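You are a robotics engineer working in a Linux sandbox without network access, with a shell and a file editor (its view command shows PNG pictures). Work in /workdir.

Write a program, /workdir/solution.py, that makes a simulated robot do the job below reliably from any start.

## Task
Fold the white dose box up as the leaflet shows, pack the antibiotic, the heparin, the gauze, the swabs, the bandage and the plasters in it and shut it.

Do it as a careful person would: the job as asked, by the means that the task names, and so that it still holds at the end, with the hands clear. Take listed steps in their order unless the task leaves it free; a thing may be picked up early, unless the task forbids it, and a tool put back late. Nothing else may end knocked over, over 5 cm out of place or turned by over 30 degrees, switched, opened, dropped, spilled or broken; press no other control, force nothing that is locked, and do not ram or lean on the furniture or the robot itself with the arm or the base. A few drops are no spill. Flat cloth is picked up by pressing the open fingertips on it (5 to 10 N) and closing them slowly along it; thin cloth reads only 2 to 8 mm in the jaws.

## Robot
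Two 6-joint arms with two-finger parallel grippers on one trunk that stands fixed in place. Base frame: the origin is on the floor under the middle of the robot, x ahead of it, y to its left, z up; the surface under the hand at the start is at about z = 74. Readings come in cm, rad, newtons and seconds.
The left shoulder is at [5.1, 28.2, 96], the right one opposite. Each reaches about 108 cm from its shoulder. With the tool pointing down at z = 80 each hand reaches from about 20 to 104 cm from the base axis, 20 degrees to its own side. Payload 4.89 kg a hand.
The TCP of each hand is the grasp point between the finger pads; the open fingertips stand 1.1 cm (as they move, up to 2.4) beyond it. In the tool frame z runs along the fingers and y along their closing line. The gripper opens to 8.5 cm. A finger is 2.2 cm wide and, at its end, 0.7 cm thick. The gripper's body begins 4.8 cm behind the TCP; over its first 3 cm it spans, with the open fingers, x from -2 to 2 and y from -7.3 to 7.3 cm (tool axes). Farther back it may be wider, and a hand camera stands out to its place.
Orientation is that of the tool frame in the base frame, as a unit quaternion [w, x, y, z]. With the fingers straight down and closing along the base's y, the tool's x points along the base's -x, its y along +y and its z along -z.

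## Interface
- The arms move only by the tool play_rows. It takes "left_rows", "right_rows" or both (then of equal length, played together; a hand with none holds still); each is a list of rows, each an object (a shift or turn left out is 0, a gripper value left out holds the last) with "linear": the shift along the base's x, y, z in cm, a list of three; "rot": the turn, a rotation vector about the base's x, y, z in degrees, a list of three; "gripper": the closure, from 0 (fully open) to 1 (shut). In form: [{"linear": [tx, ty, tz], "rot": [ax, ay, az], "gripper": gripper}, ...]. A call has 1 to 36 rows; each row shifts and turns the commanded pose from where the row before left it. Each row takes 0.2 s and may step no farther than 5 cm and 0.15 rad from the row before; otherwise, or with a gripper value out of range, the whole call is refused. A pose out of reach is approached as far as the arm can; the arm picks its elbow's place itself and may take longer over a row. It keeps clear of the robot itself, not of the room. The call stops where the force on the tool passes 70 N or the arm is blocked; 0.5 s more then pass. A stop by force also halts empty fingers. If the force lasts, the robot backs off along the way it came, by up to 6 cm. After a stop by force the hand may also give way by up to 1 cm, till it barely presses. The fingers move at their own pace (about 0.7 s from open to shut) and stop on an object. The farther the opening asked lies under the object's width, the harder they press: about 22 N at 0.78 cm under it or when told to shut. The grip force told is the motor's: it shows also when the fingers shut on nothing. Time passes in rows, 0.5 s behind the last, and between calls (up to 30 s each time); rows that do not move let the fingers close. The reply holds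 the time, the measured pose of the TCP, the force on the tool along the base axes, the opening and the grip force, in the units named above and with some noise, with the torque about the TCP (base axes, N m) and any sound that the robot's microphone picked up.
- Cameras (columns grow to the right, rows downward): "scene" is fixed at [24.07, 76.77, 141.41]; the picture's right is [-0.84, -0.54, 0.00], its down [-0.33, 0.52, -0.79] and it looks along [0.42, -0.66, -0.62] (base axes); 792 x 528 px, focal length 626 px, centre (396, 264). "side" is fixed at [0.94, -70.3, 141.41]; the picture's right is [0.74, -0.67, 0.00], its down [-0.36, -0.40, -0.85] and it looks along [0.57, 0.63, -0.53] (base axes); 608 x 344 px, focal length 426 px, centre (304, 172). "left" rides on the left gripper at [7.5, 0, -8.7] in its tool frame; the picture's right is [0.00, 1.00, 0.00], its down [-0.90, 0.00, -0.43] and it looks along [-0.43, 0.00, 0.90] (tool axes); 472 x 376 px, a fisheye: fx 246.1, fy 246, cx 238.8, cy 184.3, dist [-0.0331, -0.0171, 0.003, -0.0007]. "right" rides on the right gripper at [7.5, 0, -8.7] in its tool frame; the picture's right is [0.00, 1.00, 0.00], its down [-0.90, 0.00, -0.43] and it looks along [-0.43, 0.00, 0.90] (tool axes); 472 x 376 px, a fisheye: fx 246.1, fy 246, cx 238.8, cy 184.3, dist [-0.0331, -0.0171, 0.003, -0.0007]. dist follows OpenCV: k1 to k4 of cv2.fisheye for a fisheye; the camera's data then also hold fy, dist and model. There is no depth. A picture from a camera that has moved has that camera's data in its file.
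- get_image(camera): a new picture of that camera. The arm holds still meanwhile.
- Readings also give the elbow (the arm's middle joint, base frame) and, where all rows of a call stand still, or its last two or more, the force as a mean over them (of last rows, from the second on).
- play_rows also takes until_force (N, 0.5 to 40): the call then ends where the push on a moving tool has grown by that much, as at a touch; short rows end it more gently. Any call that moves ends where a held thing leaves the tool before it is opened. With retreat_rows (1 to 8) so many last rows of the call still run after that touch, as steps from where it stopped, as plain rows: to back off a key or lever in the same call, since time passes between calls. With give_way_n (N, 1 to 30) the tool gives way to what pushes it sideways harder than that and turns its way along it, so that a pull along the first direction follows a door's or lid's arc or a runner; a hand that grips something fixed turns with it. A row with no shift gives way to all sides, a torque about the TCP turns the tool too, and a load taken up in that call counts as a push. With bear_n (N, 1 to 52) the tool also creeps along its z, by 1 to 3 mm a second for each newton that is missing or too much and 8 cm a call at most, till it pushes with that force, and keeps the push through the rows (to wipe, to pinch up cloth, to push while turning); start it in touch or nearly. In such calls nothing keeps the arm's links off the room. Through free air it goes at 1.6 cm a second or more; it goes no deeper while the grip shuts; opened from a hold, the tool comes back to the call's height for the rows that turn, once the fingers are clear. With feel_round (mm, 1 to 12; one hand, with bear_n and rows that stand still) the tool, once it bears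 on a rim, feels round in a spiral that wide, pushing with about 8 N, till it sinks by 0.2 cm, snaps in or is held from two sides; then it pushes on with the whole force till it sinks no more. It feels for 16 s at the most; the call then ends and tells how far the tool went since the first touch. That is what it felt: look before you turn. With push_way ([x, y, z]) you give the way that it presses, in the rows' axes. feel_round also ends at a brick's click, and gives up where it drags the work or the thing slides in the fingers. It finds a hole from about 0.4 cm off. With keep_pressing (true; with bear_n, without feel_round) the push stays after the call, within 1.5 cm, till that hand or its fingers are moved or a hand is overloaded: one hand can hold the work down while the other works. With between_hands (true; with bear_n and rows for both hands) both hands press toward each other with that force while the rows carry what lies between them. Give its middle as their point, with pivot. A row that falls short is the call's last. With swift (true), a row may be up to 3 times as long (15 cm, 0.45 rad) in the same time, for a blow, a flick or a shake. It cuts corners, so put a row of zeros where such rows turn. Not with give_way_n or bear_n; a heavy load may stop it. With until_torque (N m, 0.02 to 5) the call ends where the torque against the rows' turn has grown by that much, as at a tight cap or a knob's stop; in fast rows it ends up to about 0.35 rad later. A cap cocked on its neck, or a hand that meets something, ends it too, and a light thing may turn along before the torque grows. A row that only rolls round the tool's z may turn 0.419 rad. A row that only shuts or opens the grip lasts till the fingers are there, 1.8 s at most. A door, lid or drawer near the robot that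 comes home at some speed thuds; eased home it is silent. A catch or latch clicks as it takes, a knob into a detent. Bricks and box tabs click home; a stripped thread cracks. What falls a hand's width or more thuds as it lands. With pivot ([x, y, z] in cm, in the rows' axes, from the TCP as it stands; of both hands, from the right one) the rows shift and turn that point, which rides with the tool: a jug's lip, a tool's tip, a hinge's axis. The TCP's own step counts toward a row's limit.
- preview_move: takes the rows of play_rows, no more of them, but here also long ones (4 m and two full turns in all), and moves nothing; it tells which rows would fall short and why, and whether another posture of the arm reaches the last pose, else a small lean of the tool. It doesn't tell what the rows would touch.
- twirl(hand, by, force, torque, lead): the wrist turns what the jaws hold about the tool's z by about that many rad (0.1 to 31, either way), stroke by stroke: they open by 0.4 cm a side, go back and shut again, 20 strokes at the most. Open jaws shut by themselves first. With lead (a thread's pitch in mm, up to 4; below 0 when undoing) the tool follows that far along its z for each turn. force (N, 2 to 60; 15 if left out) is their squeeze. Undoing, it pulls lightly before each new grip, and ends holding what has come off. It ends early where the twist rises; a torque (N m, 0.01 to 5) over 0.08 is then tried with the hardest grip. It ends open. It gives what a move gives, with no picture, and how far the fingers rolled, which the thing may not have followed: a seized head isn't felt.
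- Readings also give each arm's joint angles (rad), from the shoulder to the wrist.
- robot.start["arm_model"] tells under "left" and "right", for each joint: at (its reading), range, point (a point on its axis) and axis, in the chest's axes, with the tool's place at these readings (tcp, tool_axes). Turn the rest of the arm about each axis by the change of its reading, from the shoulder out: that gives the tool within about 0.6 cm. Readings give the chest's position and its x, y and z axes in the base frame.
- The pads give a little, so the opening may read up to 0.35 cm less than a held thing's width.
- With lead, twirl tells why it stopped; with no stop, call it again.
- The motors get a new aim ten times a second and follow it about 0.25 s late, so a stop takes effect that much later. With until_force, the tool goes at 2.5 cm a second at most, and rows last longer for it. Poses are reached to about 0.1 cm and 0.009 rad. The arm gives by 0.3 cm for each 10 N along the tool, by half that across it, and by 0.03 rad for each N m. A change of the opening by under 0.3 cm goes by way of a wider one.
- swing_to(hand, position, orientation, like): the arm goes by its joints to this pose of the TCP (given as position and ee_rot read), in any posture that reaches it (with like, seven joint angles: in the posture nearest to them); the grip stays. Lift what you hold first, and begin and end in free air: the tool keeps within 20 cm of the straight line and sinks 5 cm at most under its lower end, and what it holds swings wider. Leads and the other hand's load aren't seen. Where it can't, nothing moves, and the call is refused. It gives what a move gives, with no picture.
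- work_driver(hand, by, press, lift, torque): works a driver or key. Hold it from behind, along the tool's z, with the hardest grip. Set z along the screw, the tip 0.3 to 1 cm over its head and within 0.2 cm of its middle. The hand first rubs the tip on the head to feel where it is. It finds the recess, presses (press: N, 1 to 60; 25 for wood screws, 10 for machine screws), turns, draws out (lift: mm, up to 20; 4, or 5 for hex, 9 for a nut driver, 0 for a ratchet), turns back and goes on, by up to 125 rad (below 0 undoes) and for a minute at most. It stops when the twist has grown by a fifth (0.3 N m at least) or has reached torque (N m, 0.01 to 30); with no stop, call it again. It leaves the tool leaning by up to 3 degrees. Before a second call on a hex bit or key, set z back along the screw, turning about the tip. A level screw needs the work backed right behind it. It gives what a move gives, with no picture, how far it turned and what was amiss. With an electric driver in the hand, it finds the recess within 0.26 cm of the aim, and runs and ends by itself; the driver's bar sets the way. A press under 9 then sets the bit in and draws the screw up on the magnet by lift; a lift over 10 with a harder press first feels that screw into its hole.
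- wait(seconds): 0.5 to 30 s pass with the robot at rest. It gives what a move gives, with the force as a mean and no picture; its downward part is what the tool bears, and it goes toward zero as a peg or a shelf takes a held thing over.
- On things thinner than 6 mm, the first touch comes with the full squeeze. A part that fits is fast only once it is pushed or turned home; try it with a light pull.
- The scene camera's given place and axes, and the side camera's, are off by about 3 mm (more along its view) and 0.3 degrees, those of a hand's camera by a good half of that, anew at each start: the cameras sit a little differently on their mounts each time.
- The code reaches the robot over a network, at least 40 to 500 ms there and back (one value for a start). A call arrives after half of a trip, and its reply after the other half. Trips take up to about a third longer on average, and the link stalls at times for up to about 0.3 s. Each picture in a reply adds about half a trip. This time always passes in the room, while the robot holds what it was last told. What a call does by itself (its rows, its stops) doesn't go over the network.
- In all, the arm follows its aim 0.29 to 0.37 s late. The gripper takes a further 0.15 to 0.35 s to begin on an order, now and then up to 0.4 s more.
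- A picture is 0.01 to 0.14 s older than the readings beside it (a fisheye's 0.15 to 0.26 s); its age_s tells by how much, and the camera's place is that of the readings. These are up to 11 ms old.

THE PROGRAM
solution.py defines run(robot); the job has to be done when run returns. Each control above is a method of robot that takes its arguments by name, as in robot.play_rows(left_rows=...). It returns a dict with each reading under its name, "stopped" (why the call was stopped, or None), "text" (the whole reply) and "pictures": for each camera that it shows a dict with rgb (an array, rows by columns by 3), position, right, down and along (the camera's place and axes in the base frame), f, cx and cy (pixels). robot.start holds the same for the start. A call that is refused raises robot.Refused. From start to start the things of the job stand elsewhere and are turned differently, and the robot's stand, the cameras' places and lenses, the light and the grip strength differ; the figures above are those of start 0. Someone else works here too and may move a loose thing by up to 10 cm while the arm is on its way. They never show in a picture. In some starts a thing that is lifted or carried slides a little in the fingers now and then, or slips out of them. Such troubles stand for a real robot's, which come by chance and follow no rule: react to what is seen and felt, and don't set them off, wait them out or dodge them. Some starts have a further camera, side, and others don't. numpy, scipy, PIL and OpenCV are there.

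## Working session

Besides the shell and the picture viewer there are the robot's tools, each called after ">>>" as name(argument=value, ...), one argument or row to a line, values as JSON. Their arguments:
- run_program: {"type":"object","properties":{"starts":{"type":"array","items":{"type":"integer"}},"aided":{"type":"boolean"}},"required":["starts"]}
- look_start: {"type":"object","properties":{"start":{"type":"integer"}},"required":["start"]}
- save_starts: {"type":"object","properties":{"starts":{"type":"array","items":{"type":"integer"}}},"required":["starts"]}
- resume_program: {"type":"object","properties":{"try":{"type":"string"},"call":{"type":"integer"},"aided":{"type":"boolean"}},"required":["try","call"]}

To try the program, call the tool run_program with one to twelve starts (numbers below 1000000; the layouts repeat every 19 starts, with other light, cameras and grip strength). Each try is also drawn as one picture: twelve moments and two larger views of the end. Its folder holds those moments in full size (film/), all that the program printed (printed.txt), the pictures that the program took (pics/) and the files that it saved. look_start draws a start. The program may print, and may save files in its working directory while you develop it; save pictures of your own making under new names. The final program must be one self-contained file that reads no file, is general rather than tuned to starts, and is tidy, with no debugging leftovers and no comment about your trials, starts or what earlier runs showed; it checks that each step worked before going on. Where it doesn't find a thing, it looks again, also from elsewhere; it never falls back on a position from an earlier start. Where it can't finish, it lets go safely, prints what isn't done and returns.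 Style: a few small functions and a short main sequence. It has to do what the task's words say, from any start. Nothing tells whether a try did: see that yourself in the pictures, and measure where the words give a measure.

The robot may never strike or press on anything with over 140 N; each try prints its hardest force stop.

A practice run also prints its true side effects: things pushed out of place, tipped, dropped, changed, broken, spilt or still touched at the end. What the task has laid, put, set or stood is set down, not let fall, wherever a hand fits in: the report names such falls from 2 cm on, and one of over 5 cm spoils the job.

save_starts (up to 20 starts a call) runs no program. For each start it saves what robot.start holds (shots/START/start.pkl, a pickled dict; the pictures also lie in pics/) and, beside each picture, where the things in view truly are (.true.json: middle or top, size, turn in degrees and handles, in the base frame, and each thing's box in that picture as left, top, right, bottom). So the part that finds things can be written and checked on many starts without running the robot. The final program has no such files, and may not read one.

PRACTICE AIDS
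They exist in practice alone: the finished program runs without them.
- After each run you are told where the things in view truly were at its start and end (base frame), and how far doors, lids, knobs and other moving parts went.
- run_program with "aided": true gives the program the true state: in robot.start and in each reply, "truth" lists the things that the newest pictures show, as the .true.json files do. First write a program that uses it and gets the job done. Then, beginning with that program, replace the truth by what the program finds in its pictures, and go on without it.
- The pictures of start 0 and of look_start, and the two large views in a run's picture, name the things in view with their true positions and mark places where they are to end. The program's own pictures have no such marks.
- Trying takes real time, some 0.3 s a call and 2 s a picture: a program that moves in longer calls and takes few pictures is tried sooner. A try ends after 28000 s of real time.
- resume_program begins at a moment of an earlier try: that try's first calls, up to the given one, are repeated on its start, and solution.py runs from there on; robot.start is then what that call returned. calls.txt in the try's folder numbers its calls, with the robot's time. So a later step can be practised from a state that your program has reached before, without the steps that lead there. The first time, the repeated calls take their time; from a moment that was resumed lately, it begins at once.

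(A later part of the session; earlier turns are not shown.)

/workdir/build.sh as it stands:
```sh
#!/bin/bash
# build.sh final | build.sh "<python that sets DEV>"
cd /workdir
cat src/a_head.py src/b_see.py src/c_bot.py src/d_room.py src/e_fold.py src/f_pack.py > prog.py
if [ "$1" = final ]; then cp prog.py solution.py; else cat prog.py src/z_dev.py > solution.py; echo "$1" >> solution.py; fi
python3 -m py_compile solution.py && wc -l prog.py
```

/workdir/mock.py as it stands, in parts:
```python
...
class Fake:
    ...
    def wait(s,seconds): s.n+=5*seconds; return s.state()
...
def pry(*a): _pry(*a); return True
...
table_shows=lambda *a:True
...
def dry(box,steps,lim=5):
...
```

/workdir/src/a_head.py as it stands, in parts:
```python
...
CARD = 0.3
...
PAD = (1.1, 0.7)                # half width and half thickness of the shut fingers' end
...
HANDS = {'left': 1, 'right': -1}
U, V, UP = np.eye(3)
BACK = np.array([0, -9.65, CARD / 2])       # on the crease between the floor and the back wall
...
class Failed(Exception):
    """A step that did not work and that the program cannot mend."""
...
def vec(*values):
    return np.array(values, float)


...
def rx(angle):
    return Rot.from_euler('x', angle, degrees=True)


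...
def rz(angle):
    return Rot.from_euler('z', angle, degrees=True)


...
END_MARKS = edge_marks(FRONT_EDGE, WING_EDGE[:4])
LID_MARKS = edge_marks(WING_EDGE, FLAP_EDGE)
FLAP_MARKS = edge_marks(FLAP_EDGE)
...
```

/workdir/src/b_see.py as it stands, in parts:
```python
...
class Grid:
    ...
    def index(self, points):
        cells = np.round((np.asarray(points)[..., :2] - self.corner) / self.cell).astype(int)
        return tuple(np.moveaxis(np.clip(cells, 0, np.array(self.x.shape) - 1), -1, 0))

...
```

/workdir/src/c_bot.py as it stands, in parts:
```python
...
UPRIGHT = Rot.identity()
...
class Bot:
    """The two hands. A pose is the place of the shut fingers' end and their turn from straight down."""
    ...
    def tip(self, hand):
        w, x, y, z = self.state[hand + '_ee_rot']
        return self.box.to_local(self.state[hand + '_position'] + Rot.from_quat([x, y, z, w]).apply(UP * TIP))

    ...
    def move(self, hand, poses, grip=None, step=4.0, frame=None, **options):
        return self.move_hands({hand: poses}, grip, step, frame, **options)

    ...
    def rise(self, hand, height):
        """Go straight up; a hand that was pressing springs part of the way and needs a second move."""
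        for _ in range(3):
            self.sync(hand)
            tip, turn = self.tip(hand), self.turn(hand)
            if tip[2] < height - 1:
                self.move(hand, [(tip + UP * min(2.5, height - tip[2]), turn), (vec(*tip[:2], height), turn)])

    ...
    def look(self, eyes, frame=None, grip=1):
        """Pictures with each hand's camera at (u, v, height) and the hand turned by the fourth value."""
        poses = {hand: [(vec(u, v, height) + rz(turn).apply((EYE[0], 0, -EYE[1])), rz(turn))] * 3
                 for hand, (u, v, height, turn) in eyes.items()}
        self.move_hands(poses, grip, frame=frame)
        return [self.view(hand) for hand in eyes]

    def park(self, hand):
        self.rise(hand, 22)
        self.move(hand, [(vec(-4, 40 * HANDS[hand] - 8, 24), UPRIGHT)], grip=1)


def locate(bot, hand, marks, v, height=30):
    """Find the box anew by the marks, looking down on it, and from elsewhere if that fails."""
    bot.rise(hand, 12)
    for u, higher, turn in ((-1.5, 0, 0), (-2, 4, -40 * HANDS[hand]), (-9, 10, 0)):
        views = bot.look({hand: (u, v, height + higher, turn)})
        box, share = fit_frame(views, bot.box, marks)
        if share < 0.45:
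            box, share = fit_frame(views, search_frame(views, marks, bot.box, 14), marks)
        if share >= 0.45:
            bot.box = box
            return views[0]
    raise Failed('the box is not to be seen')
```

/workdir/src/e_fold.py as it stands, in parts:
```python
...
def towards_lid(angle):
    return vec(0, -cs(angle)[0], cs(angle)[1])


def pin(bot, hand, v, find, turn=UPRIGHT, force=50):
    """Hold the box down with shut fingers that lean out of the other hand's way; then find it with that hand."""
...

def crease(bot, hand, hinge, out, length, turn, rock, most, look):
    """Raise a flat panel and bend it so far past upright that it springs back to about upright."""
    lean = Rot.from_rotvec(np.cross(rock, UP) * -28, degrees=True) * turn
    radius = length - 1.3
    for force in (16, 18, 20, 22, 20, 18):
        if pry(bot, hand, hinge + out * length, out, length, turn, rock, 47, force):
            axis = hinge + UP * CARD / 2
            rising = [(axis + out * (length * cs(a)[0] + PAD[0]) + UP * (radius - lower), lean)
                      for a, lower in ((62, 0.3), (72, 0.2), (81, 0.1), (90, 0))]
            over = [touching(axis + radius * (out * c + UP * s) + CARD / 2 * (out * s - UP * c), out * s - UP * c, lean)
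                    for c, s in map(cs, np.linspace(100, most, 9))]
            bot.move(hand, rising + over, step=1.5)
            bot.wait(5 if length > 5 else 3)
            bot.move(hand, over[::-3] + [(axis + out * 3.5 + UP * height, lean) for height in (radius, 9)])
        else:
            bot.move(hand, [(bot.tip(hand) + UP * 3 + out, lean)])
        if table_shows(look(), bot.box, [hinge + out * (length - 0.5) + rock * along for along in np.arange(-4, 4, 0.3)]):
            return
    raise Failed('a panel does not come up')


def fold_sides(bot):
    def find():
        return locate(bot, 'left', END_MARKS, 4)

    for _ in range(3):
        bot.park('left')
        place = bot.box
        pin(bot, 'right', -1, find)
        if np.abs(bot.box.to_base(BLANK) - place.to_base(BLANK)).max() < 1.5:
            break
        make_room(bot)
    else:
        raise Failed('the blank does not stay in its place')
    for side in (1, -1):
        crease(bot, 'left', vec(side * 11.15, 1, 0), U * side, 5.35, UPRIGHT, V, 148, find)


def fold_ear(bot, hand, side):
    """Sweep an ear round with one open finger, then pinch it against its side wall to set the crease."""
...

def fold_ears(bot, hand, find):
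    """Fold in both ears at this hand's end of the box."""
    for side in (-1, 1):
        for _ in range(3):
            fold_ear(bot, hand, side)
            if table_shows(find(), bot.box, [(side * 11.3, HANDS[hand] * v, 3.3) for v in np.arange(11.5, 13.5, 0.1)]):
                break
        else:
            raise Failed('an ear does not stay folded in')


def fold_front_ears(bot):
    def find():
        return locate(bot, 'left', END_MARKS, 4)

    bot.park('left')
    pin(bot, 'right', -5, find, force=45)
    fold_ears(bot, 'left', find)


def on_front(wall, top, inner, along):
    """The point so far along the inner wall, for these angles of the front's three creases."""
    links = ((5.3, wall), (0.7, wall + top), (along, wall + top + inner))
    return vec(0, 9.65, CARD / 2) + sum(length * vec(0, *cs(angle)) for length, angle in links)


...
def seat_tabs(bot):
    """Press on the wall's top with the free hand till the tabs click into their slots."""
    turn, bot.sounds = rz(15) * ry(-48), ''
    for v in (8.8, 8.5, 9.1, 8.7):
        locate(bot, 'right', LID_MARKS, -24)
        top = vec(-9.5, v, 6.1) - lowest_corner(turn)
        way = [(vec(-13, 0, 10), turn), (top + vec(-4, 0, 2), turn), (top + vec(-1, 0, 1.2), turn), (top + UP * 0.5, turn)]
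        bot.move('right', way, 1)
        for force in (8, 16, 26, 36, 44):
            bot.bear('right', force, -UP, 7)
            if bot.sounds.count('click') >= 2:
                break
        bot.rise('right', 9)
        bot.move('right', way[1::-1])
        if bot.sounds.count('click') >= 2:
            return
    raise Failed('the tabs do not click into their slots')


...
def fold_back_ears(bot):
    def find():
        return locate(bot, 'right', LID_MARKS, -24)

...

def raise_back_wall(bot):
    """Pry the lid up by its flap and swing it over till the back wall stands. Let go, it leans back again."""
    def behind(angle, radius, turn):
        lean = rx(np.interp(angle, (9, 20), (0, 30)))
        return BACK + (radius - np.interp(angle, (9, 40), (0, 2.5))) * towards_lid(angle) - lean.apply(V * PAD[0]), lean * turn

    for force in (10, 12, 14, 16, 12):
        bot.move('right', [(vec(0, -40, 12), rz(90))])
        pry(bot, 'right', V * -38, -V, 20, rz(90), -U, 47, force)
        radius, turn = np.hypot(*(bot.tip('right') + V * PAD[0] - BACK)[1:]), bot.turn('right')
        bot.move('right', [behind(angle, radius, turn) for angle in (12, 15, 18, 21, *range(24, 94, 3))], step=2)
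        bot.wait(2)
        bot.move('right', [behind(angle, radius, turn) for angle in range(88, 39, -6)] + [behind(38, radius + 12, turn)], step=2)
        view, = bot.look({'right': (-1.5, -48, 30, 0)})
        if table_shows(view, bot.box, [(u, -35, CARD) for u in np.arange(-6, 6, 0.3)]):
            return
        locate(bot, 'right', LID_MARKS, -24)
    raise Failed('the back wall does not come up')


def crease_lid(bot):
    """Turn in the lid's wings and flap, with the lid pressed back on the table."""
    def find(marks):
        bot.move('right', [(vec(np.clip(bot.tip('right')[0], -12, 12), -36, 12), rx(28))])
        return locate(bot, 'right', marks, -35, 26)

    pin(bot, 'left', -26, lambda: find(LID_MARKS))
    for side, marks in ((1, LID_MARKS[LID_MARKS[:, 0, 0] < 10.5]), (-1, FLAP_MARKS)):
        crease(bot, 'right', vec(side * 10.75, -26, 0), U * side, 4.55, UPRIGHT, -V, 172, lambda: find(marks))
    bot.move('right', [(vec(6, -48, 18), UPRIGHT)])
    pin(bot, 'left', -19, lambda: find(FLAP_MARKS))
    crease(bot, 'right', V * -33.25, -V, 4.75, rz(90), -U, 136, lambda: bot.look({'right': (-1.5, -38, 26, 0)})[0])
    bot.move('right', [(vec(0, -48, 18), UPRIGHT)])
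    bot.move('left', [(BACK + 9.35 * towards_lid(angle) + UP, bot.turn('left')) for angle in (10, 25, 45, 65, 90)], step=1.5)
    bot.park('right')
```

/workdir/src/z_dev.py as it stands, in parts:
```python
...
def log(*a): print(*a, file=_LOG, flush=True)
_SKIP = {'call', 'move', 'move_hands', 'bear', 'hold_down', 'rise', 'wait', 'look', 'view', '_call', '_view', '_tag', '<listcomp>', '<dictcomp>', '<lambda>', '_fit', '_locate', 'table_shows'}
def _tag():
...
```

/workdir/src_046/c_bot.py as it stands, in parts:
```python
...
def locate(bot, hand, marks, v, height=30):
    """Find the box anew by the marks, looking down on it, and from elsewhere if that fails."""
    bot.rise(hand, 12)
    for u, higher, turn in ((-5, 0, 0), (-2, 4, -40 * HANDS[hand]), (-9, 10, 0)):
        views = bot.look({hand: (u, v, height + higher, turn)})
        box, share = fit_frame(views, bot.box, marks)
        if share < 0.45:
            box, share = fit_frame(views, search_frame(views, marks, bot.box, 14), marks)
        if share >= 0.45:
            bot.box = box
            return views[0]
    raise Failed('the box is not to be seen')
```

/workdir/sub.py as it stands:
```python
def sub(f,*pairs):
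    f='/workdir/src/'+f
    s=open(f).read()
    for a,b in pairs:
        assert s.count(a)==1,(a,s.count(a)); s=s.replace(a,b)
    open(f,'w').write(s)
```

```bash
cd /workdir && cut -c1-190 runs/047_start4/log.txt | sed -E 's/ (iw|fw|wt|rfe|lfe|ls|rs)[0-9]+//g' | head -90; ls runs/047_start4 | tr '\n' ' '
```

```text
== fold the back wall up #0 
#1 345.8 raise_back_wall:961 r(0.05 -40.05 11.98) F(-0.8 -0.7 0.1) o1.92 | err(0.00 0.00 0.1) 
#2 347.5 pry:758 r(-0.74 -39.86 0.40) F(-0.6 0.6 -0.5) o0.00 | err(0.00 0.00 0.2) 
#3 349.4 pry:759.bear5 r(-0.67 -39.83 0.01) F(-1.7 0.1 7.2) o0.00 | err(0.00 0.00 0.2) 
#4 352.0 pry:763.bear10 r(-0.63 -39.05 0.01) F(0.1 -4.2 6.0) o0.00 | err(0.00 0.00 0.1) 
#5 356.5 pry:765 r(-0.74 -38.53 4.17) F(-0.1 -8.7 1.1) o0.00 | err(0.00 0.00 0.1) 
#6 363.5 raise_back_wall:964 r(-0.05 -9.20 25.06) F(0.2 -0.3 0.7) o0.00 | err(-0.20 -0.10 -0.7) lf2 
#7 366.2 raise_back_wall:965.wait l(0.04 2.12 0.83) F(-3.9 2.1 42.3) o0.00 r(-0.05 -9.19 25.06) F(-0.7 -0.6 0.9) o0.00 | err(-0.20 -0.10 -0.7) lf2 
#8 372.1 raise_back_wall:966 r(-0.00 -40.33 22.71) F(-0.7 0.9 -0.6) o0.00 | err(-0.20 -0.10 -0.5) lf1 
#9 375.5 raise_back_wall:967.look r(6.00 -48.03 19.03) F(0.8 -0.2 -0.2) o0.00 | err(-0.20 -0.10 -0.4) rbe89 
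   shows #10 raise_back_wall:968 True level 0.46 warm 0.949 rbe89
== fold the wings and the flap in #10 
#11 377.5 pin:736.rise l(-0.28 1.99 10.15) F(-0.5 0.6 -0.4) o0.00 | err(-0.20 -0.10 -0.7) rbe89 
#12 378.8 pin:736.rise l(-0.28 1.98 11.93) F(0.6 0.3 -0.2) o0.00 | err(-0.20 -0.10 -0.7) rbe89 
#13 383.2 pin:737 l(-0.04 -24.44 8.02) F(0.1 -1.0 -0.4) o0.00 | err(-0.20 -0.10 -0.7) lid14 lf1 bw19 rbe89 lbe89 
#14 386.9 pin:738 l(0.09 -25.98 1.04) F(-1.4 -0.8 0.2) o0.00 | err(-0.20 0.90 -0.7) lid8 lf1 bw19 rbe89 lbe89 
#15 389.4 pin:739.hold_down50 l(0.09 -26.00 0.40) F(-13.8 5.3 50.7) o0.00 | err(-0.20 0.60 -0.8) lid4 lf1 bw17 rbe89 lbe89 
#16 391.2 find:977 r(5.99 -35.91 11.96) F(0.3 -0.9 -0.7) o0.00 | err(-0.20 0.60 -0.8) lid4 lf1 bw17 rbe89 lbe89 
#17 394.2 locate:439.look r(6.00 -35.12 14.97) F(-0.2 0.5 0.6) o0.00 | err(-0.20 0.60 -0.8) lid4 lf1 bw17 rbe89 lbe89 
   fit #18 locate:440 (70.8 7.4 -0.3) q0.71 err(0.15 0.89 -0.3) lid4 lf1 bw17 rbe89 lbe89
#19 397.0 pry:758 r(17.16 -26.63 0.44) F(0.4 0.2 0.2) o0.00 | err(0.15 0.89 -0.3) lid4 lf1 bw17 rbe89 lbe89 
#20 398.9 pry:759.bear5 r(17.14 -26.65 0.02) F(-2.0 -0.9 6.9) o0.00 | err(0.15 0.89 -0.3) lid4 lf1 bw17 rbe89 lbe89 
#21 401.6 pry:763.bear16 r(16.25 -26.64 0.04) F(15.0 1.7 4.0) o0.00 | err(0.15 0.89 -0.3) lid4 lf1 bw17 rbe89 lbe89 
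#22 406.0 pry:765 r(14.70 -26.69 3.52) F(12.8 2.8 7.5) o0.00 | err(0.15 0.99 -0.2) lid4 llw50 lf1 bw17 rbe89 lbe89 
#23 409.5 crease:782 r(7.93 -25.30 0.93) F(2.5 0.1 3.1) o0.00 | err(0.15 0.89 -0.2) lid4 llw172 lf1 bw17 lbe89 rbe89 
#24 413.1 crease:783.wait l(-0.41 -26.34 0.40) F(-11.4 5.0 50.2) o0.00 r(7.93 -25.30 0.92) F(2.8 0.4 1.9) o0.00 | err(0.15 0.99 -0.3) lid4 llw172 lf1 bw17 lbe89 rbe89 
#25 415.2 crease:784 r(14.09 -25.93 8.79) F(-0.7 0.3 -0.5) o0.00 | err(0.15 0.99 -0.3) lid4 llw100 lf1 bw17 rbe89 lbe89 
#26 417.6 find:977 r(12.01 -36.06 12.10) F(-0.2 -0.1 0.2) o0.00 | err(0.15 0.99 -0.2) lid4 llw100 lf1 bw17 rbe89 lbe89 
#27 420.6 locate:439.look r(5.85 -35.03 14.89) F(-0.7 -0.0 0.2) o0.00 | err(0.15 0.99 -0.2) lid4 llw100 lf1 bw17 rbe89 lbe89 
   fit #28 locate:440 (71.0 7.4 -0.4) q0.53 err(0.26 0.98 -0.3) lid4 llw100 lf1 bw17 rbe89 lbe89
   shows #28 crease:787 True level 0.53 warm 0.966 lid4 llw100 lf1 bw17 rbe89 lbe89
#29 423.7 pry:758 r(-16.96 -26.61 0.37) F(-0.1 -0.1 1.1) o0.00 | err(0.26 0.98 -0.3) lid4 llw100 lf1 bw17 rbe89 lbe89 
#30 425.6 pry:759.bear5 r(-16.94 -26.61 0.03) F(-1.2 1.1 5.3) o0.00 | err(0.26 0.98 -0.3) lid4 llw100 lf1 bw17 rbe89 lbe89 
#31 428.2 pry:763.bear16 r(-16.36 -26.57 0.04) F(-15.0 0.6 9.8) o0.00 | err(0.26 0.98 -0.3) lid4 llw100 lf1 bw17 rbe89 lbe89 
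#32 432.7 pry:765 r(-14.94 -26.55 3.34) F(-14.6 0.2 7.6) o0.00 | err(0.16 0.98 -0.2) lid4 rlw48 llw100 lf1 bw17 rbe89 lbe89 
#33 436.2 crease:782 r(-7.92 -25.45 1.10) F(-2.5 -0.5 3.3) o0.00 | err(0.16 0.98 -0.2) lid4 rlw170 llw100 lf1 bw17 rbe89 lbe89 
#34 439.8 crease:783.wait l(-0.39 -26.33 0.39) F(-8.5 2.7 50.0) o0.00 r(-7.90 -25.45 1.08) F(-1.7 -0.7 3.2) o0.00 | err(0.16 0.98 -0.4) lid4 rlw170 llw100 lf1 bw17 rbe89 lbe89 
#35 441.9 crease:784 r(-14.04 -26.09 9.08) F(-0.3 0.1 0.5) o0.00 | err(0.16 0.98 -0.4) lid4 rlw98 llw100 lf1 bw17 rbe89 lbe89 
#36 443.3 find:977 r(-11.92 -36.00 12.12) F(-0.4 0.5 1.2) o0.00 | err(0.16 0.98 -0.4) lid4 rlw98 llw100 lf1 bw17 rbe89 lbe89 
#37 445.6 locate:439.look r(5.92 -34.99 14.95) F(0.4 -0.7 -0.1) o0.00 | err(0.16 0.98 -0.4) lid4 rlw98 llw100 lf1 bw17 rbe89 lbe89 
   fit #38 locate:440 (71.1 7.4 -0.4) q0.94 err(0.28 0.99 -0.4) lid4 rlw98 llw100 lf1 bw17 rbe89 lbe89
   shows #38 crease:787 False level 0.00 warm nan lid4 rlw98 llw100 lf1 bw17 rbe89 lbe89
#39 448.7 pry:758 r(-17.13 -26.64 0.34) F(-0.2 -1.2 0.1) o0.00 | err(0.28 0.99 -0.4) lid4 rlw98 llw100 lf1 bw17 rbe89 lbe89 
#40 450.6 pry:759.bear5 r(-17.13 -26.63 0.01) F(-1.3 -0.0 6.5) o0.00 | err(0.28 0.99 -0.4) lid4 rlw98 llw100 lf1 bw17 rbe89 lbe89 
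#41 453.2 pry:763.bear18 r(-15.38 -26.58 -0.01) F(-5.1 -0.5 7.9) o0.00 | err(0.28 0.99 -0.4) lid4 rlw98 llw100 lf1 bw17 rbe89 lbe89 
#42 457.7 pry:765 r(-13.80 -26.64 3.22) F(0.0 0.0 0.8) o0.00 | err(0.28 0.99 -0.4) lid4 rlw98 llw100 lf1 bw17 rbe89 lbe89 
#43 458.8 crease:786 r(-14.92 -26.63 6.18) F(0.2 0.2 -0.1) o0.00 | err(0.28 0.99 -0.4) lid4 rlw98 llw100 lf1 bw17 rbe89 lbe89 
#44 460.2 find:977 r(-11.91 -36.07 12.06) F(-0.1 -0.6 1.2) o0.00 | err(0.28 0.99 -0.4) lid4 rlw98 llw100 lf1 bw17 rbe89 lbe89 
#45 462.5 locate:439.look r(5.94 -34.92 14.94) F(0.2 -0.6 0.5) o0.00 | err(0.28 0.99 -0.4) lid4 rlw98 llw100 lf1 bw17 rbe89 lbe89 
   fit #46 locate:440 (71.1 7.3 -0.4) q0.88 err(0.34 0.93 -0.4) lid4 rlw98 llw100 lf1 bw17 rbe89 lbe89
   shows #46 crease:787 False level 0.00 warm nan lid4 rlw98 llw100 lf1 bw17 rbe89 lbe89
#47 465.6 pry:758 r(-17.16 -26.86 0.45) F(0.5 1.0 0.9) o0.00 | err(0.34 0.93 -0.4) lid4 rlw98 llw100 lf1 bw17 rbe89 lbe89 
#48 467.4 pry:759.bear5 r(-17.14 -26.85 0.03) F(-1.9 -0.7 7.4) o0.00 | err(0.34 0.93 -0.4) lid4 rlw98 llw100 lf1 bw17 rbe89 lbe89 
#49 470.2 pry:763.bear20 r(-15.26 -26.81 0.00) F(-4.3 0.7 6.4) o0.00 | err(0.34 0.93 -0.4) lid4 rlw98 llw100 lf1 bw17 rbe89 lbe89 
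#50 474.6 pry:765 r(-13.69 -26.81 3.13) F(-0.5 0.1 0.8) o0.00 | err(0.34 0.93 -0.4) lid4 rlw98 llw100 lf1 bw17 rbe89 lbe89 
#51 475.7 crease:786 r(-14.74 -26.75 6.16) F(-0.4 0.1 0.0) o0.00 | err(0.34 0.93 -0.4) lid4 rlw98 llw100 lf1 bw17 rbe89 lbe89 
#52 477.1 find:977 r(-12.02 -36.07 11.93) F(0.3 0.8 0.0) o0.00 | err(0.34 0.93 -0.4) lid4 rlw98 llw99 lf1 bw17 rbe89 lbe89 
#53 479.4 locate:439.look r(6.06 -35.04 14.96) F(-0.6 0.6 -0.8) o0.00 | err(0.34 0.93 -0.4) lid4 rlw98 llw99 lf1 bw17 rbe89 lbe89 
   fit #54 locate:440 (71.1 7.4 -0.4) q0.88 err(0.35 0.96 -0.4) lid4 rlw98 llw99 lf1 bw17 rbe89 lbe89
   shows #54 crease:787 False level 0.00 warm nan lid4 rlw98 llw99 lf1 bw17 rbe89 lbe89
#55 482.6 pry:758 r(-17.22 -26.70 0.46) F(0.7 -0.2 -0.4) o0.00 | err(0.35 0.96 -0.4) lid4 rlw98 llw99 lf1 bw17 rbe89 lbe89 
#56 484.4 pry:759.bear5 r(-17.21 -26.72 0.02) F(-1.9 -0.6 9.3) o0.00 | err(0.35 0.96 -0.4) lid4 rlw98 llw99 lf1 bw17 rbe89 lbe89 
#57 487.1 pry:763.bear22 r(-15.24 -26.66 0.00) F(-6.1 -0.3 9.6) o0.00 | err(0.35 0.96 -0.4) lid4 rlw98 llw99 lf1 bw17 rbe89 lbe89 
#58 491.5 pry:765 r(-13.70 -26.68 3.09) F(0.1 1.0 1.0) o0.00 | err(0.35 0.96 -0.4) lid4 rlw98 llw99 lf1 bw17 rbe89 lbe89 
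#59 492.6 crease:786 r(-14.68 -26.66 6.07) F(-0.0 0.4 -0.9) o0.00 | err(0.35 0.96 -0.4) lid4 rlw98 llw99 lf1 bw17 rbe89 lbe89 
#60 494.0 find:977 r(-12.03 -35.96 12.03) F(0.5 -0.2 0.4) o0.00 | err(0.35 0.96 -0.4) lid4 rlw98 llw99 lf1 bw17 rbe89 lbe89 
#61 496.3 locate:439.look r(6.02 -35.10 14.93) F(-0.6 0.4 0.1) o0.00 | err(0.35 0.96 -0.4) lid4 rlw98 llw99 lf1 bw17 rbe89 lbe89 
   fit #62 locate:440 (71.1 7.3 -0.3) q0.88 err(0.28 0.94 -0.3) lid4 rlw98 llw99 lf1 bw17 rbe89 lbe89
   shows #62 crease:787 False level 0.00 warm nan lid4 rlw98 llw99 lf1 bw17 rbe89 lbe89
#63 499.6 pry:758 r(-17.11 -26.57 0.44) F(0.3 0.2 -0.1) o0.00 | err(0.28 0.94 -0.3) lid4 rlw98 llw99 lf1 bw17 rbe89 lbe89 
#64 501.4 pry:759.bear5 r(-17.10 -26.62 0.02) F(-1.4 0.2 6.3) o0.00 | err(0.28 0.94 -0.3) lid4 rlw98 llw99 lf1 bw17 rbe89 lbe89 
#65 504.1 pry:763.bear20 r(-15.19 -26.59 0.00) F(-5.2 1.1 8.3) o0.00 | err(0.28 0.94 -0.3) lid4 rlw98 llw99 lf1 bw17 rbe89 lbe89 
#66 508.6 pry:765 r(-13.62 -26.63 3.13) F(-0.4 -0.3 -0.9) o0.00 | err(0.28 0.94 -0.3) lid4 rlw98 llw99 lf1 bw17 rbe89 lbe89 
#67 509.6 crease:786 r(-14.64 -26.60 6.09) F(-0.3 -0.1 0.3) o0.00 | err(0.28 0.94 -0.3) lid4 rlw98 llw99 lf1 bw17 rbe89 lbe89 
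#68 511.1 find:977 r(-11.93 -35.98 11.98) F(-0.7 0.3 0.0) o0.00 | err(0.28 0.94 -0.3) lid4 rlw98 llw99 lf1 bw17 rbe89 lbe89 
#69 513.4 locate:439.look r(5.94 -35.07 14.91) F(0.6 -0.1 0.0) o0.00 | err(0.28 0.94 -0.3) lid4 rlw98 llw99 lf1 bw17 rbe89 lbe89 
   fit #70 locate:440 (71.1 7.3 -0.3) q0.91 err(0.34 0.94 -0.3) lid4 rlw98 llw99 lf1 bw17 rbe89 lbe89
   shows #70 crease:787 False level 0.00 warm nan lid4 rlw98 llw99 lf1 bw17 rbe89 lbe89
#71 516.5 pry:758 r(-17.19 -26.55 0.45) F(-0.3 -0.1 0.9) o0.00 | err(0.34 0.94 -0.3) lid4 rlw98 llw99 lf1 bw17 rbe89 lbe89 
#72 518.4 pry:759.bear5 r(-17.16 -26.60 0.01) F(-2.8 -0.3 8.8) o0.00 | err(0.34 0.94 -0.3) lid4 rlw98 llw99 lf1 bw17 rbe89 lbe89 
#73 521.0 pry:763.bear18 r(-15.51 -26.52 0.02) F(-5.6 0.6 6.6) o0.00 | err(0.34 0.94 -0.3) lid4 rlw98 llw99 lf1 bw17 rbe89 lbe89 
#74 525.5 pry:765 r(-14.00 -26.57 3.12) F(0.5 0.0 -0.7) o0.00 | err(0.34 0.94 -0.5) lid4 rlw98 llw99 lf1 bw17 rbe89 lbe89 
#75 526.7 crease:786 r(-15.02 -26.55 6.15) F(0.3 1.2 -0.5) o0.00 | err(0.34 0.94 -0.5) lid4 rlw98 llw99 lf1 bw17 rbe89 lbe89 
#76 528.2 find:977 r(-11.94 -35.94 11.91) F(-0.1 0.4 0.0) o0.00 | err(0.34 0.94 -0.5) lid4 rlw98 llw99 lf1 bw17 rbe89 lbe89 
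#77 530.5 locate:439.look r(5.90 -34.96 14.92) F(0.5 0.7 -0.2) o0.00 | err(0.34 0.94 -0.5) lid4 rlw98 llw99 lf1 bw17 rbe89 lbe89 
   fit #78 locate:440 (71.1 7.3 -0.3) q0.91 err(0.32 0.93 -0.5) lid4 rlw98 llw99 lf1 bw17 rbe89 lbe89
   shows #78 crease:787 False level 0.00 warm nan lid4 rlw98 llw99 lf1 bw17 rbe89 lbe89
FAILED a panel does not come up
#79 532.8 let_go:1114.rise l(-0.75 -26.15 19.20) F(-0.9 0.4 -0.7) o0.00 | err(0.32 0.23 -0.5) lf1 lid7 llw99 rlw98 bw18 rbe89 lbe89 
#80 534.0 let_go:1114.rise l(-0.75 -26.18 22.02) F(-0.4 -0.1 -0.6) o0.00 | err(0.32 0.23 -0.5) lf1 llw99 lid7 rlw98 bw18 rbe89 lbe89 
calls.txt film film.png log.txt pics printed.txt solution.py view_0010.pkl view_0018.pkl view_0028.pkl view_0038.pkl view_0046.pkl view_0054.pkl view_0062.pkl view_0070.pkl view_0078.pkl 
```

```bash
cd /workdir && python3 - <<'E'
from sub import sub
s=open('src/e_fold.py').read()
def between(a,b): 
    i=s.index(a); return s[i:s.index(b,i)]
sub('c_bot.py',('((-1.5, 0, 0), (-2, 4,','((-5, 0, 0), (-2, 4,'))
sub('e_fold.py',
('''def crease(bot, hand, hinge, out, length, turn, rock, most, look):''','''def has_left(bot, hand, middle, along):
    """Whether the table shows past this spot, so that the panel that lay there has gone up."""
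    eye = (0, middle[1] + HANDS[hand] * 9, 30, -90 * HANDS[hand])
    return table_shows(bot.look({hand: eye})[0], bot.box, [middle + along * share for share in np.linspace(-1, 1, 21)])


def crease(bot, hand, hinge, out, length, turn, rock, most):'''),
(between('        if table_shows(look()','            return\n'),'''        if has_left(bot, hand, hinge + out * (length - 0.5), np.cross(out, UP) * 3):
'''),
(between('def fold_sides','    for _ in range(3):'),'''def fold_sides(bot):
    def find():
        locate(bot, 'left', END_MARKS, 4)

'''),
('V, 148, find)\n','V, 148)\n        find()\n'),
(between('def fold_ears','def on_front'),'''def fold_ears(bot, hand, find):
    """Fold in both ears at this hand's end of the box."""
    for side in (-1, 1):
        for _ in range(3):
            fold_ear(bot, hand, side)
            folded = has_left(bot, hand, vec(side * 11.3, HANDS[hand] * 11.8, 3.3), V)
            find()
            if folded:
                break
        else:
            raise Failed('an ear does not stay folded in')


def fold_front_ears(bot):
    def find():
        locate(bot, 'left', END_MARKS, 4)

    bot.park('left')
    pin(bot, 'right', -5, find, force=45)
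    fold_ears(bot, 'left', find)


'''),
("        return locate(bot, 'right', LID_MARKS, -24)","        locate(bot, 'right', LID_MARKS, -24)"),
(s[s.index('def raise_back_wall'):],'''def raise_back_wall(bot):
    """Pry the lid up by its flap and push it over till the back wall stands. Let go, it leans back again."""
    def behind(angle, radius, turn):
        lean = rx(np.interp(angle, (9, 20, 42), (0, 30, 55)))
        radius -= np.interp(angle, (9, 42, 66), (0, 2.5, 13))
        return BACK + radius * towards_lid(angle) - lean.apply(V * PAD[0]), lean * turn

    for force in (10, 12, 14, 16, 12):
        bot.move('right', [(vec(0, -40, 12), rz(90))])
        pry(bot, 'right', V * -38, -V, 20, rz(90), -U, 47, force)
        radius, turn = np.hypot(*(bot.tip('right') + V * PAD[0] - BACK)[1:]), bot.turn('right')
        bot.move('right', [behind(angle, radius, turn) for angle in range(12, 97, 3)], step=2)
        bot.wait(2)
        bot.move('right', [behind(angle, radius, turn) for angle in range(90, 41, -6)]
                 + [(vec(0, -44, 22), rx(20) * rz(90))], step=3)
        if has_left(bot, 'right', vec(0, -37.5, CARD), U * 5):
            return
        locate(bot, 'right', LID_MARKS, -24)
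    raise Failed('the back wall does not come up')


def crease_lid(bot):
    """Turn in the lid's wings and flap, with the lid pressed back on the table."""
    def pin_lid(v, marks):
        bot.move('right', [(vec(0, -48, 22), UPRIGHT)])
        pin(bot, 'left', v, lambda: locate(bot, 'right', marks, -35, 26))

    pin_lid(-26, LID_MARKS)
    crease(bot, 'right', vec(10.75, -26, 0), U, 4.55, UPRIGHT, -V, 172)
    locate(bot, 'right', LID_MARKS[LID_MARKS[:, 0, 0] < 10.5], -35, 26)
    crease(bot, 'right', vec(-10.75, -26, 0), -U, 4.55, UPRIGHT, -V, 172)
    pin_lid(-19, FLAP_MARKS)
    crease(bot, 'right', V * -33.25, -V, 4.75, rz(90), -U, 136)
    bot.move('left', [(BACK + 9.35 * towards_lid(angle) + UP, bot.turn('left')) for angle in (10, 25, 45, 65, 90)], step=1.5)
    bot.park('right')


'''))
sub('z_dev.py',("'_locate', 'table_shows'}","'_locate', 'table_shows', 'has_left'}"))
E
./build.sh "DEV={'first':6}"; cat > m3.py <<'E'
import mock
from mock import *
mock.Bot.tip0=Bot.tip
for box in ((71,7,-2),(62,-1,2),(66,13,3),(55,5,0)):
    dry(box,[fold_sides,fold_front_ears,fold_back_ears,raise_back_wall,crease_lid])
E
python3 m3.py 2>&1 | cut -c1-170 | grep -v "pry:7"| head -60
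```

```text
1135 prog.py
(71, 7, -2) time 279.6 calls 99
   look:427<has_left:774<crease:793  4.8 cam pad
   crease:788<crease_lid:991<dry:56  2.6 coup cam
   crease:790<crease_lid:991<dry:56  3.9 coup cam
   crease:788<crease_lid:993<dry:56  2.6 cam coup
   crease:790<crease_lid:993<dry:56  3.8 cam coup
(62, -1, 2) time 280.0 calls 99
   look:427<has_left:774<crease:793  4.8 cam pad
   crease:788<crease_lid:991<dry:56  2.6 coup cam
   crease:790<crease_lid:991<dry:56  3.9 coup cam
   crease:788<crease_lid:993<dry:56  2.6 cam coup
   crease:790<crease_lid:993<dry:56  3.8 cam coup
(66, 13, 3) time 280.2 calls 99
   look:427<has_left:774<crease:793  4.8 cam pad
   crease:788<crease_lid:991<dry:56  2.6 coup cam
   crease:790<crease_lid:991<dry:56  3.9 coup cam
   crease:788<crease_lid:993<dry:56  2.6 cam coup
   crease:790<crease_lid:993<dry:56  3.8 cam coup
(55, 5, 0) time 280.2 calls 99
   look:427<has_left:774<crease:793  4.8 cam pad
   crease:788<crease_lid:991<dry:56  2.6 coup cam
   crease:790<crease_lid:991<dry:56  3.9 coup cam
   crease:788<crease_lid:993<dry:56  2.6 cam coup
   crease:790<crease_lid:993<dry:56  3.8 cam coup
```

```bash
cd /workdir && python3 - <<'E'
from sub import sub
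sub('e_fold.py',('hinge + out * (length - 0.5), np.cross','hinge + (out + UP) * 0.6 * length, np.cross'),('* 11.8, 3.3)','* 12.3, 3.3)'),('vec(0, -37.5, CARD), U * 5','vec(0, -34.5, CARD), U * 5'))
E
./build.sh "DEV={'first':6}"
```

```text
1135 prog.py
```

>>> resume_program(
  try="046_start4",
  call=157,
  aided=true,
)

```text
start 4: the program ran to its end; ended at 853 s after 215 calls; force stops 0; side effects: none; picture: runs/048_start4/film.png
truly, at the start (base frame, cm): white dose box middle [70.7, 14.8, 74.1], turned 171.0 degrees; antibiotic middle [94.3, 38.4, 75.1], turned 157.0 degrees; white dose box inside top [70.7, 14.6, 74.3], turned 171.0 degrees; heparin middle [57.8, 39.6, 75.0], turned 60.0 degrees; gauze middle [79.2, 48.3, 75.0], turned -103.0 degrees; swabs middle [66.9, -32.9, 75.1], turned -126.0 degrees; bandage middle [52.5, -35.7, 75.2], turned -101.0 degrees; plasters middle [78.6, -41.7, 74.9], turned 116.0 degrees; white dose box right front ear middle [59.1, 29.1, 74.1], turned to -0.0 degrees (shut 90.0, open 0.0); white dose box front wall middle [72.8, 26.9, 74.1], turned to -0.0 degrees (shut 90.0, open 0.0); white dose box wall top middle [73.2, 29.9, 74.1], turned to -0.0 degrees (shut 90.0, open 0.0); white dose box inner wall middle [73.7, 32.8, 74.1], turned to -0.0 degrees (shut 90.0, open 0.0); white dose box right lid wing middle [54.1, -7.3, 74.1], turned to 0.0 degrees (shut 90.0, open 0.0); white dose box right side middle [57.1, 17.0, 74.1], turned to 0.0 degrees (shut 90.0, open 0.0); white dose box lid flap middle [65.0, -20.2, 74.1], turned to 0.0 degrees (shut 90.0, open 0.0); white dose box lid middle [66.8, -9.0, 74.1], turned to 0.0 degrees (shut 90.0, open 0.0)
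truly, at the end (base frame, cm): white dose box middle [71.4, 9.7, 74.1], turned 179.0 degrees; antibiotic middle [72.4, 13.7, 75.4], turned 89.0 degrees; white dose box inside top [71.4, 9.5, 74.3], turned 179.0 degrees; heparin middle [72.0, 5.1, 75.3], turned -91.0 degrees; gauze middle [65.8, 12.8, 75.3], turned 179.0 degrees; swabs middle [77.6, 12.5, 75.4], turned 179.0 degrees; bandage middle [77.9, 5.8, 75.5], turned 178.0 degrees; plasters middle [65.7, 6.1, 75.2], turned 179.0 degrees; white dose box lid flap middle [70.8, -22.7, 81.2], turned to 80.3 degrees (shut 90.0, open 0.0); white dose box lid middle [70.9, -14.1, 76.6], turned to 14.0 degrees (shut 90.0, open 0.0); white dose box left lid wing middle [81.3, -14.1, 78.7], turned to 99.4 degrees (shut 90.0, open 0.0); white dose box right lid wing middle [60.5, -13.7, 78.7], turned to 97.4 degrees (shut 90.0, open 0.0); white dose box wall top middle [71.6, 19.0, 79.5], turned to 76.8 degrees (shut 90.0, open 0.0); white dose box front wall middle [71.6, 19.4, 76.8], turned to 89.6 degrees (shut 90.0, open 0.0); white dose box inner wall middle [71.6, 18.7, 77.0], turned to 102.2 degrees (shut 90.0, open 0.0); white dose box back wall middle [71.2, -2.6, 74.2], turned to 1.1 degrees (shut 90.0, open 0.0)
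truly, parts that move: white dose box right front ear turns from 90 (shut) to 0 (open) degrees: -0 at the start, -0 to 90.8 on the way, 89.6 at the end; white dose box front wall turns from 90 (shut) to 0 (open) degrees: -0 at the start, -0 to 90.6 on the way, 89.6 at the end; white dose box wall top turns from 90 (shut) to 0 (open) degrees: -0 at the start, -0 to 76.9 on the way, 76.8 at the end; white dose box inner wall turns from 90 (shut) to 0 (open) degrees: -0 at the start, -0 to 102.7 on the way, 102.2 at the end; white dose box right lid wing turns from 90 (shut) to 0 (open) degrees: 0 at the start, 0 to 169.1 on the way, 97.4 at the end; white dose box right side turns from 90 (shut) to 0 (open) degrees: 0 at the start, 0 to 90 on the way, 89.7 at the end; white dose box lid flap turns from 90 (shut) to 0 (open) degrees: 0 at the start, 0 to 140.5 on the way, 80.3 at the end; white dose box lid turns from 90 (shut) to 0 (open) degrees: 0 at the start, -0.1 to 103.4 on the way, 14 at the end
Stopped: the lid does not stay shut. Not done: shut the lid.
```

```bash
cd /workdir && cut -c1-190 runs/048_start4/log.txt | sed -E 's/ (iw|fw|wt|rfe|lfe|ls|rs|rbe|lbe)[0-9]+//g' | grep -vE "pry:|sight_pack|pick|set_down|release|put_in|  pack|pack_box|locate:.*(look|rise)" | head -90
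```

```text
== fold the back wall up #0 
#1 345.8 raise_back_wall:971 r(0.05 -40.05 11.98) F(-0.8 -0.7 0.1) o1.92 | err(0.00 0.00 0.1) 
#6 363.7 raise_back_wall:974 r(-0.06 -8.58 14.15) F(-0.3 -0.6 0.5) o0.00 | err(-0.20 -0.10 -0.6) lid103 lf1 
#7 366.4 raise_back_wall:975.wait l(0.04 2.12 0.83) F(-4.0 2.1 42.3) o0.00 r(-0.03 -8.59 14.17) F(0.8 -0.7 -0.8) o0.00 | err(-0.20 -0.10 -0.6) lid103 lf1 
#8 371.1 raise_back_wall:976 r(0.00 -44.04 21.99) F(1.1 0.6 0.0) o0.00 | err(-0.20 -0.10 -0.7) 
#9 373.0 raise_back_wall:978.look r(0.04 -36.07 18.97) F(0.1 0.3 -0.2) o0.00 | err(-0.20 -0.10 -0.5) lf1 
   shows #10 raise_back_wall:978 True level 0.64 warm 0.967 lf1
== fold the wings and the flap in #10 
#11 376.6 pin_lid:987 r(-0.05 -47.99 21.94) F(-0.0 0.2 0.6) o0.00 | err(-0.20 -0.10 -0.5) bw2 
#12 378.2 pin:736.rise l(-0.28 1.96 9.93) F(0.2 0.9 0.5) o0.00 | err(-0.20 -0.10 -0.7) bw2 
#13 379.5 pin:736.rise l(-0.26 1.96 12.05) F(-0.1 -1.2 1.4) o0.00 | err(-0.20 -0.10 -0.7) bw2 
#14 384.0 pin:737 l(0.01 -24.42 8.07) F(0.3 0.1 0.0) o0.00 | err(-0.20 -0.10 -0.7) lid39 lf1 
#15 387.7 pin:738 l(0.02 -26.01 0.98) F(0.4 0.1 -0.4) o0.00 | err(-0.20 -0.10 -0.7) lid2 lf1 
#16 390.2 pin:739.hold_down50 l(0.05 -26.03 0.38) F(-13.8 5.7 50.7) o0.00 | err(-0.20 -0.00 -0.7) lf1 
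   fit #18 locate:440 (70.7 7.4 -0.1) q0.77 err(0.03 0.33 0.1) lf1
#23 408.3 crease:788 r(7.93 -25.31 0.92) F(3.4 -1.2 3.6) o0.00 | err(0.03 0.33 0.0) llw172 lf1 
#24 412.0 crease:789.wait l(-0.48 -26.39 0.37) F(-12.5 5.9 50.3) o0.00 r(7.91 -25.30 0.91) F(3.6 -1.5 3.6) o0.00 | err(0.03 0.33 0.0) llw172 lf1 
#25 414.1 crease:790 r(14.01 -25.91 8.75) F(-0.3 -0.9 -0.4) o0.00 | err(0.03 0.33 0.1) llw100 lf1 
#26 417.7 crease:793.look r(-0.04 -27.58 18.91) F(-0.4 0.9 -0.5) o0.00 | err(0.03 0.33 -0.0) llw100 lf1 
   shows #27 crease:793 True level 0.65 warm 0.971 llw100 lf1
   fit #29 locate:440 (71.0 7.4 -0.3) q0.78 err(0.28 0.32 -0.3) llw100 lf1
#34 437.0 crease:788 r(-7.93 -25.40 1.14) F(-2.7 -0.6 3.5) o0.00 | err(0.08 0.32 -0.3) rlw169 llw100 lf1 
#35 440.7 crease:789.wait l(-0.34 -26.42 0.38) F(-4.6 2.2 49.7) o0.00 r(-7.89 -25.39 1.13) F(-1.0 -1.8 3.5) o0.00 | err(0.08 0.32 -0.3) rlw169 llw100 lf1 
#36 442.7 crease:790 r(-14.08 -26.03 9.09) F(0.9 -0.9 0.2) o0.00 | err(0.08 0.32 -0.3) rlw98 llw100 lf1 
#37 446.4 crease:793.look r(-0.00 -27.49 18.97) F(-1.1 -0.3 0.6) o0.00 | err(0.08 0.32 -0.3) rlw98 llw100 lf1 
   shows #38 crease:793 True level 0.86 warm 0.984 rlw98 llw100 lf1
#39 450.0 pin_lid:987 r(-0.04 -48.00 22.03) F(-1.2 0.1 0.9) o0.00 | err(0.08 0.32 -0.3) rlw98 llw100 lf1 
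#40 451.6 pin:736.rise l(-0.69 -26.31 9.15) F(-0.5 1.2 0.0) o0.00 | err(0.18 0.22 -0.2) lid1 rlw98 llw100 lf1 
#41 452.9 pin:736.rise l(-0.68 -26.34 12.06) F(-0.2 0.7 -0.4) o0.00 | err(0.18 0.22 -0.2) lid1 rlw98 llw100 lf1 
#42 455.7 pin:737 l(-0.07 -18.08 5.06) F(-0.2 -0.0 -0.4) o0.00 | err(0.18 0.22 -0.2) lid1 llw100 rlw98 lf1 
#43 458.2 pin:738 l(0.12 -19.04 1.14) F(0.5 0.1 0.4) o0.00 | err(0.18 0.22 -0.2) lid1 llw100 rlw98 lf1 
#44 460.6 pin:739.hold_down50 l(0.12 -19.04 0.36) F(-13.5 4.5 51.2) o0.00 | err(0.18 0.32 -0.3) llw100 rlw98 lf1 
   fit #46 locate:440 (71.1 7.4 -0.4) q1.00 err(0.30 0.35 -0.4) llw100 rlw98 lf1
#51 479.3 crease:788 r(0.45 -31.86 2.73) F(-1.4 -2.0 2.5) o0.00 | err(0.20 0.25 -0.4) lf140 rlw98 llw100 
#52 483.0 crease:789.wait l(0.16 -19.03 0.39) F(-9.5 4.8 50.3) o0.00 r(0.46 -31.84 2.70) F(-1.0 -1.6 1.2) o0.00 | err(0.20 0.25 -0.4) lf140 rlw98 llw100 
#53 485.0 crease:790 r(-0.17 -36.55 8.82) F(0.3 -0.9 0.3) o0.00 | err(0.20 0.25 -0.4) lf80 llw100 rlw98 
#54 487.1 crease:793.look r(0.03 -37.58 18.98) F(-0.2 -0.3 0.2) o0.00 | err(0.20 0.25 -0.4) llw100 rlw98 lf80 
   shows #55 crease:793 True level 0.49 warm 0.959 llw100 rlw98 lf80
#56 490.8 crease_lid:996 l(-0.04 -9.69 7.96) F(0.3 0.0 0.9) o0.00 | err(0.20 0.05 -0.1) lid2 
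#57 493.0 park:431.rise r(0.06 -37.58 21.98) F(-0.1 0.5 0.8) o0.00 | err(0.20 0.05 -0.1) lid2 
#58 496.3 park:432 r(-3.99 -48.09 24.09) F(1.0 1.0 0.0) o0.00 | err(0.20 0.05 -0.1) lid2 
== pack the box #58 
   fit #61 locate:440 (70.7 7.2 -0.3) q0.83 err(-0.23 -0.19 -0.1)
#66 510.0 slide:543 l(25.59 30.37 4.04) F(0.4 0.0 0.2) o0.00 | err(-0.23 -0.19 -0.1) lf80 rlw97 lid2 llw100 
#67 511.7 slide:544 l(25.61 30.40 2.71) F(0.5 0.4 0.4) o0.00 | err(-0.23 -0.19 -0.1) lf80 rlw97 lid2 llw100 !! stopped in row 1 (left hand): F
#68 513.4 slide:545.bear7 l(25.61 30.40 2.69) F(-0.9 -0.8 6.9) o0.00 | err(-0.23 -0.19 -0.1) lf80 rlw97 lid2 llw100 
#69 515.6 slide:546.bear7 l(20.08 30.28 2.71) F(2.2 -0.6 6.4) o0.00 | err(-0.23 -0.19 -0.1) lf80 rlw97 lid2 llw100 
#70 516.9 slide:548.rise l(19.93 30.32 4.63) F(-0.3 -0.1 -0.6) o0.00 | err(-0.23 -0.19 -0.1) lf80 rlw97 lid2 llw100 
#71 518.6 slide:549 l(13.18 34.09 18.68) F(-0.1 0.6 0.8) o0.00 | err(-0.23 -0.19 -0.1) lf80 rlw97 lid2 llw100 
   fit #88 locate:440 (70.6 7.2 -0.1) q0.90 err(-0.27 -0.22 0.1) lf80
   fit #104 locate:440 (70.6 7.2 -0.1) q0.92 err(-0.29 -0.21 0.0) lf80
   fit #120 locate:440 (70.6 7.2 -0.0) q0.93 err(-0.30 -0.19 0.1) lf80
#121 615.1 park:432 l(-3.92 32.06 24.07) F(-0.7 0.2 -1.1) o0.01 | err(-0.30 -0.19 0.1) lf80 rlw97 lid2 llw100 
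   fit #136 locate:440 (70.8 7.4 -0.3) q0.93 err(-0.07 0.03 -0.2)
   fit #151 locate:440 (70.9 7.4 -0.4) q0.94 err(-0.02 0.02 -0.3)
   fit #166 locate:440 (70.9 7.5 -0.5) q0.92 err(-0.04 0.07 -0.4)
== shut the lid #166 
#167 714.0 park:432 r(-3.95 -48.15 24.09) F(0.1 -0.1 -0.2) o0.00 | err(-0.04 0.07 -0.3) lf80 rlw97 lid2 llw100 
   fit #169 locate:440 (70.6 7.2 -0.1) q0.79 err(-0.29 -0.19 -0.0)
#170 721.4 hold_front:1043 l(3.91 9.61 6.60) F(-1.0 -1.0 1.3) o0.01 | err(-0.29 -0.19 -0.0) 
#171 723.8 hold_front:1044.hold_down18 l(3.96 9.62 5.60) F(-5.6 1.5 19.4) o0.01 | err(-0.29 -0.19 0.1) 
#172 726.7 swing_lid:1063 r(-0.22 -36.61 4.30) F(0.1 -0.9 0.3) o0.00 | err(-0.29 -0.19 0.1) lf80 lid2 rlw97 llw100 
#173 729.3 swing_lid:1067 r(0.02 -24.92 11.91) F(-0.5 0.2 0.3) o0.00 | err(-0.29 -0.19 0.0) lf80 lid15 rlw97 llw99 
#174 732.2 swing_lid:1067 r(-0.02 -9.89 16.80) F(0.4 0.7 0.5) o0.00 | err(-0.29 -0.19 -0.0) 
#175 734.2 swing_lid:1067 r(-0.03 -3.36 15.22) F(-0.2 -0.5 0.2) o0.00 | err(-0.29 -0.19 -0.0) 
#176 736.5 swing_lid:1067 r(0.04 -2.08 14.36) F(-0.4 0.2 0.4) o0.00 | err(-0.29 -0.19 -0.0) 
#177 737.7 swing_lid:1067 r(-0.03 -0.95 13.47) F(0.4 -0.7 1.1) o0.00 | err(-0.29 -0.19 -0.0) 
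#178 739.0 swing_lid:1067 r(-0.00 0.44 12.43) F(-0.4 -0.7 -0.1) o0.00 | err(-0.29 -0.19 -0.0) 
#179 740.2 swing_lid:1067 r(0.05 1.42 11.21) F(0.1 0.2 -0.2) o0.00 | err(-0.29 -0.19 -0.0) 
#180 741.5 swing_lid:1067 r(-0.01 2.37 9.80) F(0.0 -0.1 0.3) o0.00 | err(-0.29 -0.19 -0.0) 
#181 742.8 swing_lid:1067 r(0.00 2.54 8.58) F(0.0 -0.2 -0.7) o0.00 | err(-0.29 -0.19 -0.0) 
#182 744.0 swing_lid:1067 r(0.04 2.81 7.28) F(0.0 -0.3 0.1) o0.00 | err(-0.29 -0.19 -0.0) 
#183 745.9 park:431.rise l(3.86 9.60 21.20) F(-1.1 -0.2 -0.5) o0.01 | err(-0.29 -0.19 -0.0) 
#184 749.1 park:432 l(-3.93 31.96 23.99) F(-0.1 0.1 0.7) o0.01 | err(-0.29 -0.19 -0.0) 
#185 751.2 shut_lid:1087 r(-0.04 2.88 6.12) F(0.5 -0.3 -0.4) o0.00 | err(-0.29 -0.19 -0.0) 
#186 754.0 shut_lid:1089.bear6 r(-0.04 2.90 3.59) F(-0.5 -0.3 0.2) o0.00 | err(-0.29 -0.19 -0.0) 
#187 756.9 shut_lid:1089.bear12 r(0.01 2.89 2.75) F(-3.1 -1.0 12.0) o0.00 | err(-0.29 -0.19 0.1) 
#188 782.6 shut_lid:1090.wait l(-4.03 32.03 23.97) F(0.1 -0.3 -0.1) o0.01 r(0.05 2.90 2.75) F(-1.4 -0.5 12.2) o0.00 | err(-0.39 -0.19 -0.0) 
#189 784.2 shut_lid:1091.rise r(-0.04 2.92 13.44) F(0.2 0.1 -0.2) o0.00 | err(-0.39 -0.19 -0.0) 
#190 794.9 shut_lid:1092.wait l(-4.00 32.04 23.95) F(-0.8 0.1 0.5) o0.01 r(-0.04 2.93 13.44) F(0.6 0.3 0.2) o0.00 | err(-0.39 -0.19 -0.0) 
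#191 797.4 is_shut:1075.look r(4.58 -12.99 14.95) F(0.2 -0.5 0.1) o0.00 | err(-0.39 -0.19 0.1) llw99 lid14 rlw97 lf80 
#193 799.1 park:431.rise r(4.45 -13.02 21.87) F(0.8 0.3 0.0) o0.00 | err(-0.39 -0.19 0.1) llw99 lid14 lf80 rlw97 
#194 802.1 park:432 r(-3.98 -48.07 24.01) F(-1.0 -0.0 1.2) o0.00 | err(-0.39 -0.19 0.0) lf80 rlw97 lid14 llw99 
   fit #196 locate:440 (70.8 7.3 -0.2) q0.79 err(-0.24 -0.14 -0.2)
#197 809.2 hold_front:1043 l(4.09 9.51 6.78) F(0.0 -0.6 0.3) o0.01 | err(-0.24 -0.14 -0.2) 
#198 811.7 hold_front:1044.hold_down18 l(4.09 9.50 5.63) F(-3.7 0.5 18.7) o0.01 | err(-0.24 -0.14 -0.2) 
#199 814.6 swing_lid:1063 r(0.10 -36.68 4.25) F(-0.3 -0.7 0.2) o0.00 | err(-0.24 -0.14 -0.1) lf80 lid14 rlw97 
#200 817.2 swing_lid:1067 r(0.08 -25.51 12.74) F(-3.0 -16.4 16.8) o0.00 | err(-0.42 -1.64 0.5) lf92 lid48 rlw97 
#201 819.7 swing_lid:1068 r(0.00 -39.53 15.92) F(-0.7 0.6 0.4) o0.00 | err(-0.42 -1.34 0.6) lf80 
#202 821.5 park:431.rise l(4.14 9.60 21.23) F(0.1 0.2 -0.3) o0.01 | err(-0.42 -1.34 0.6) lf80 lid14 llw99 
```

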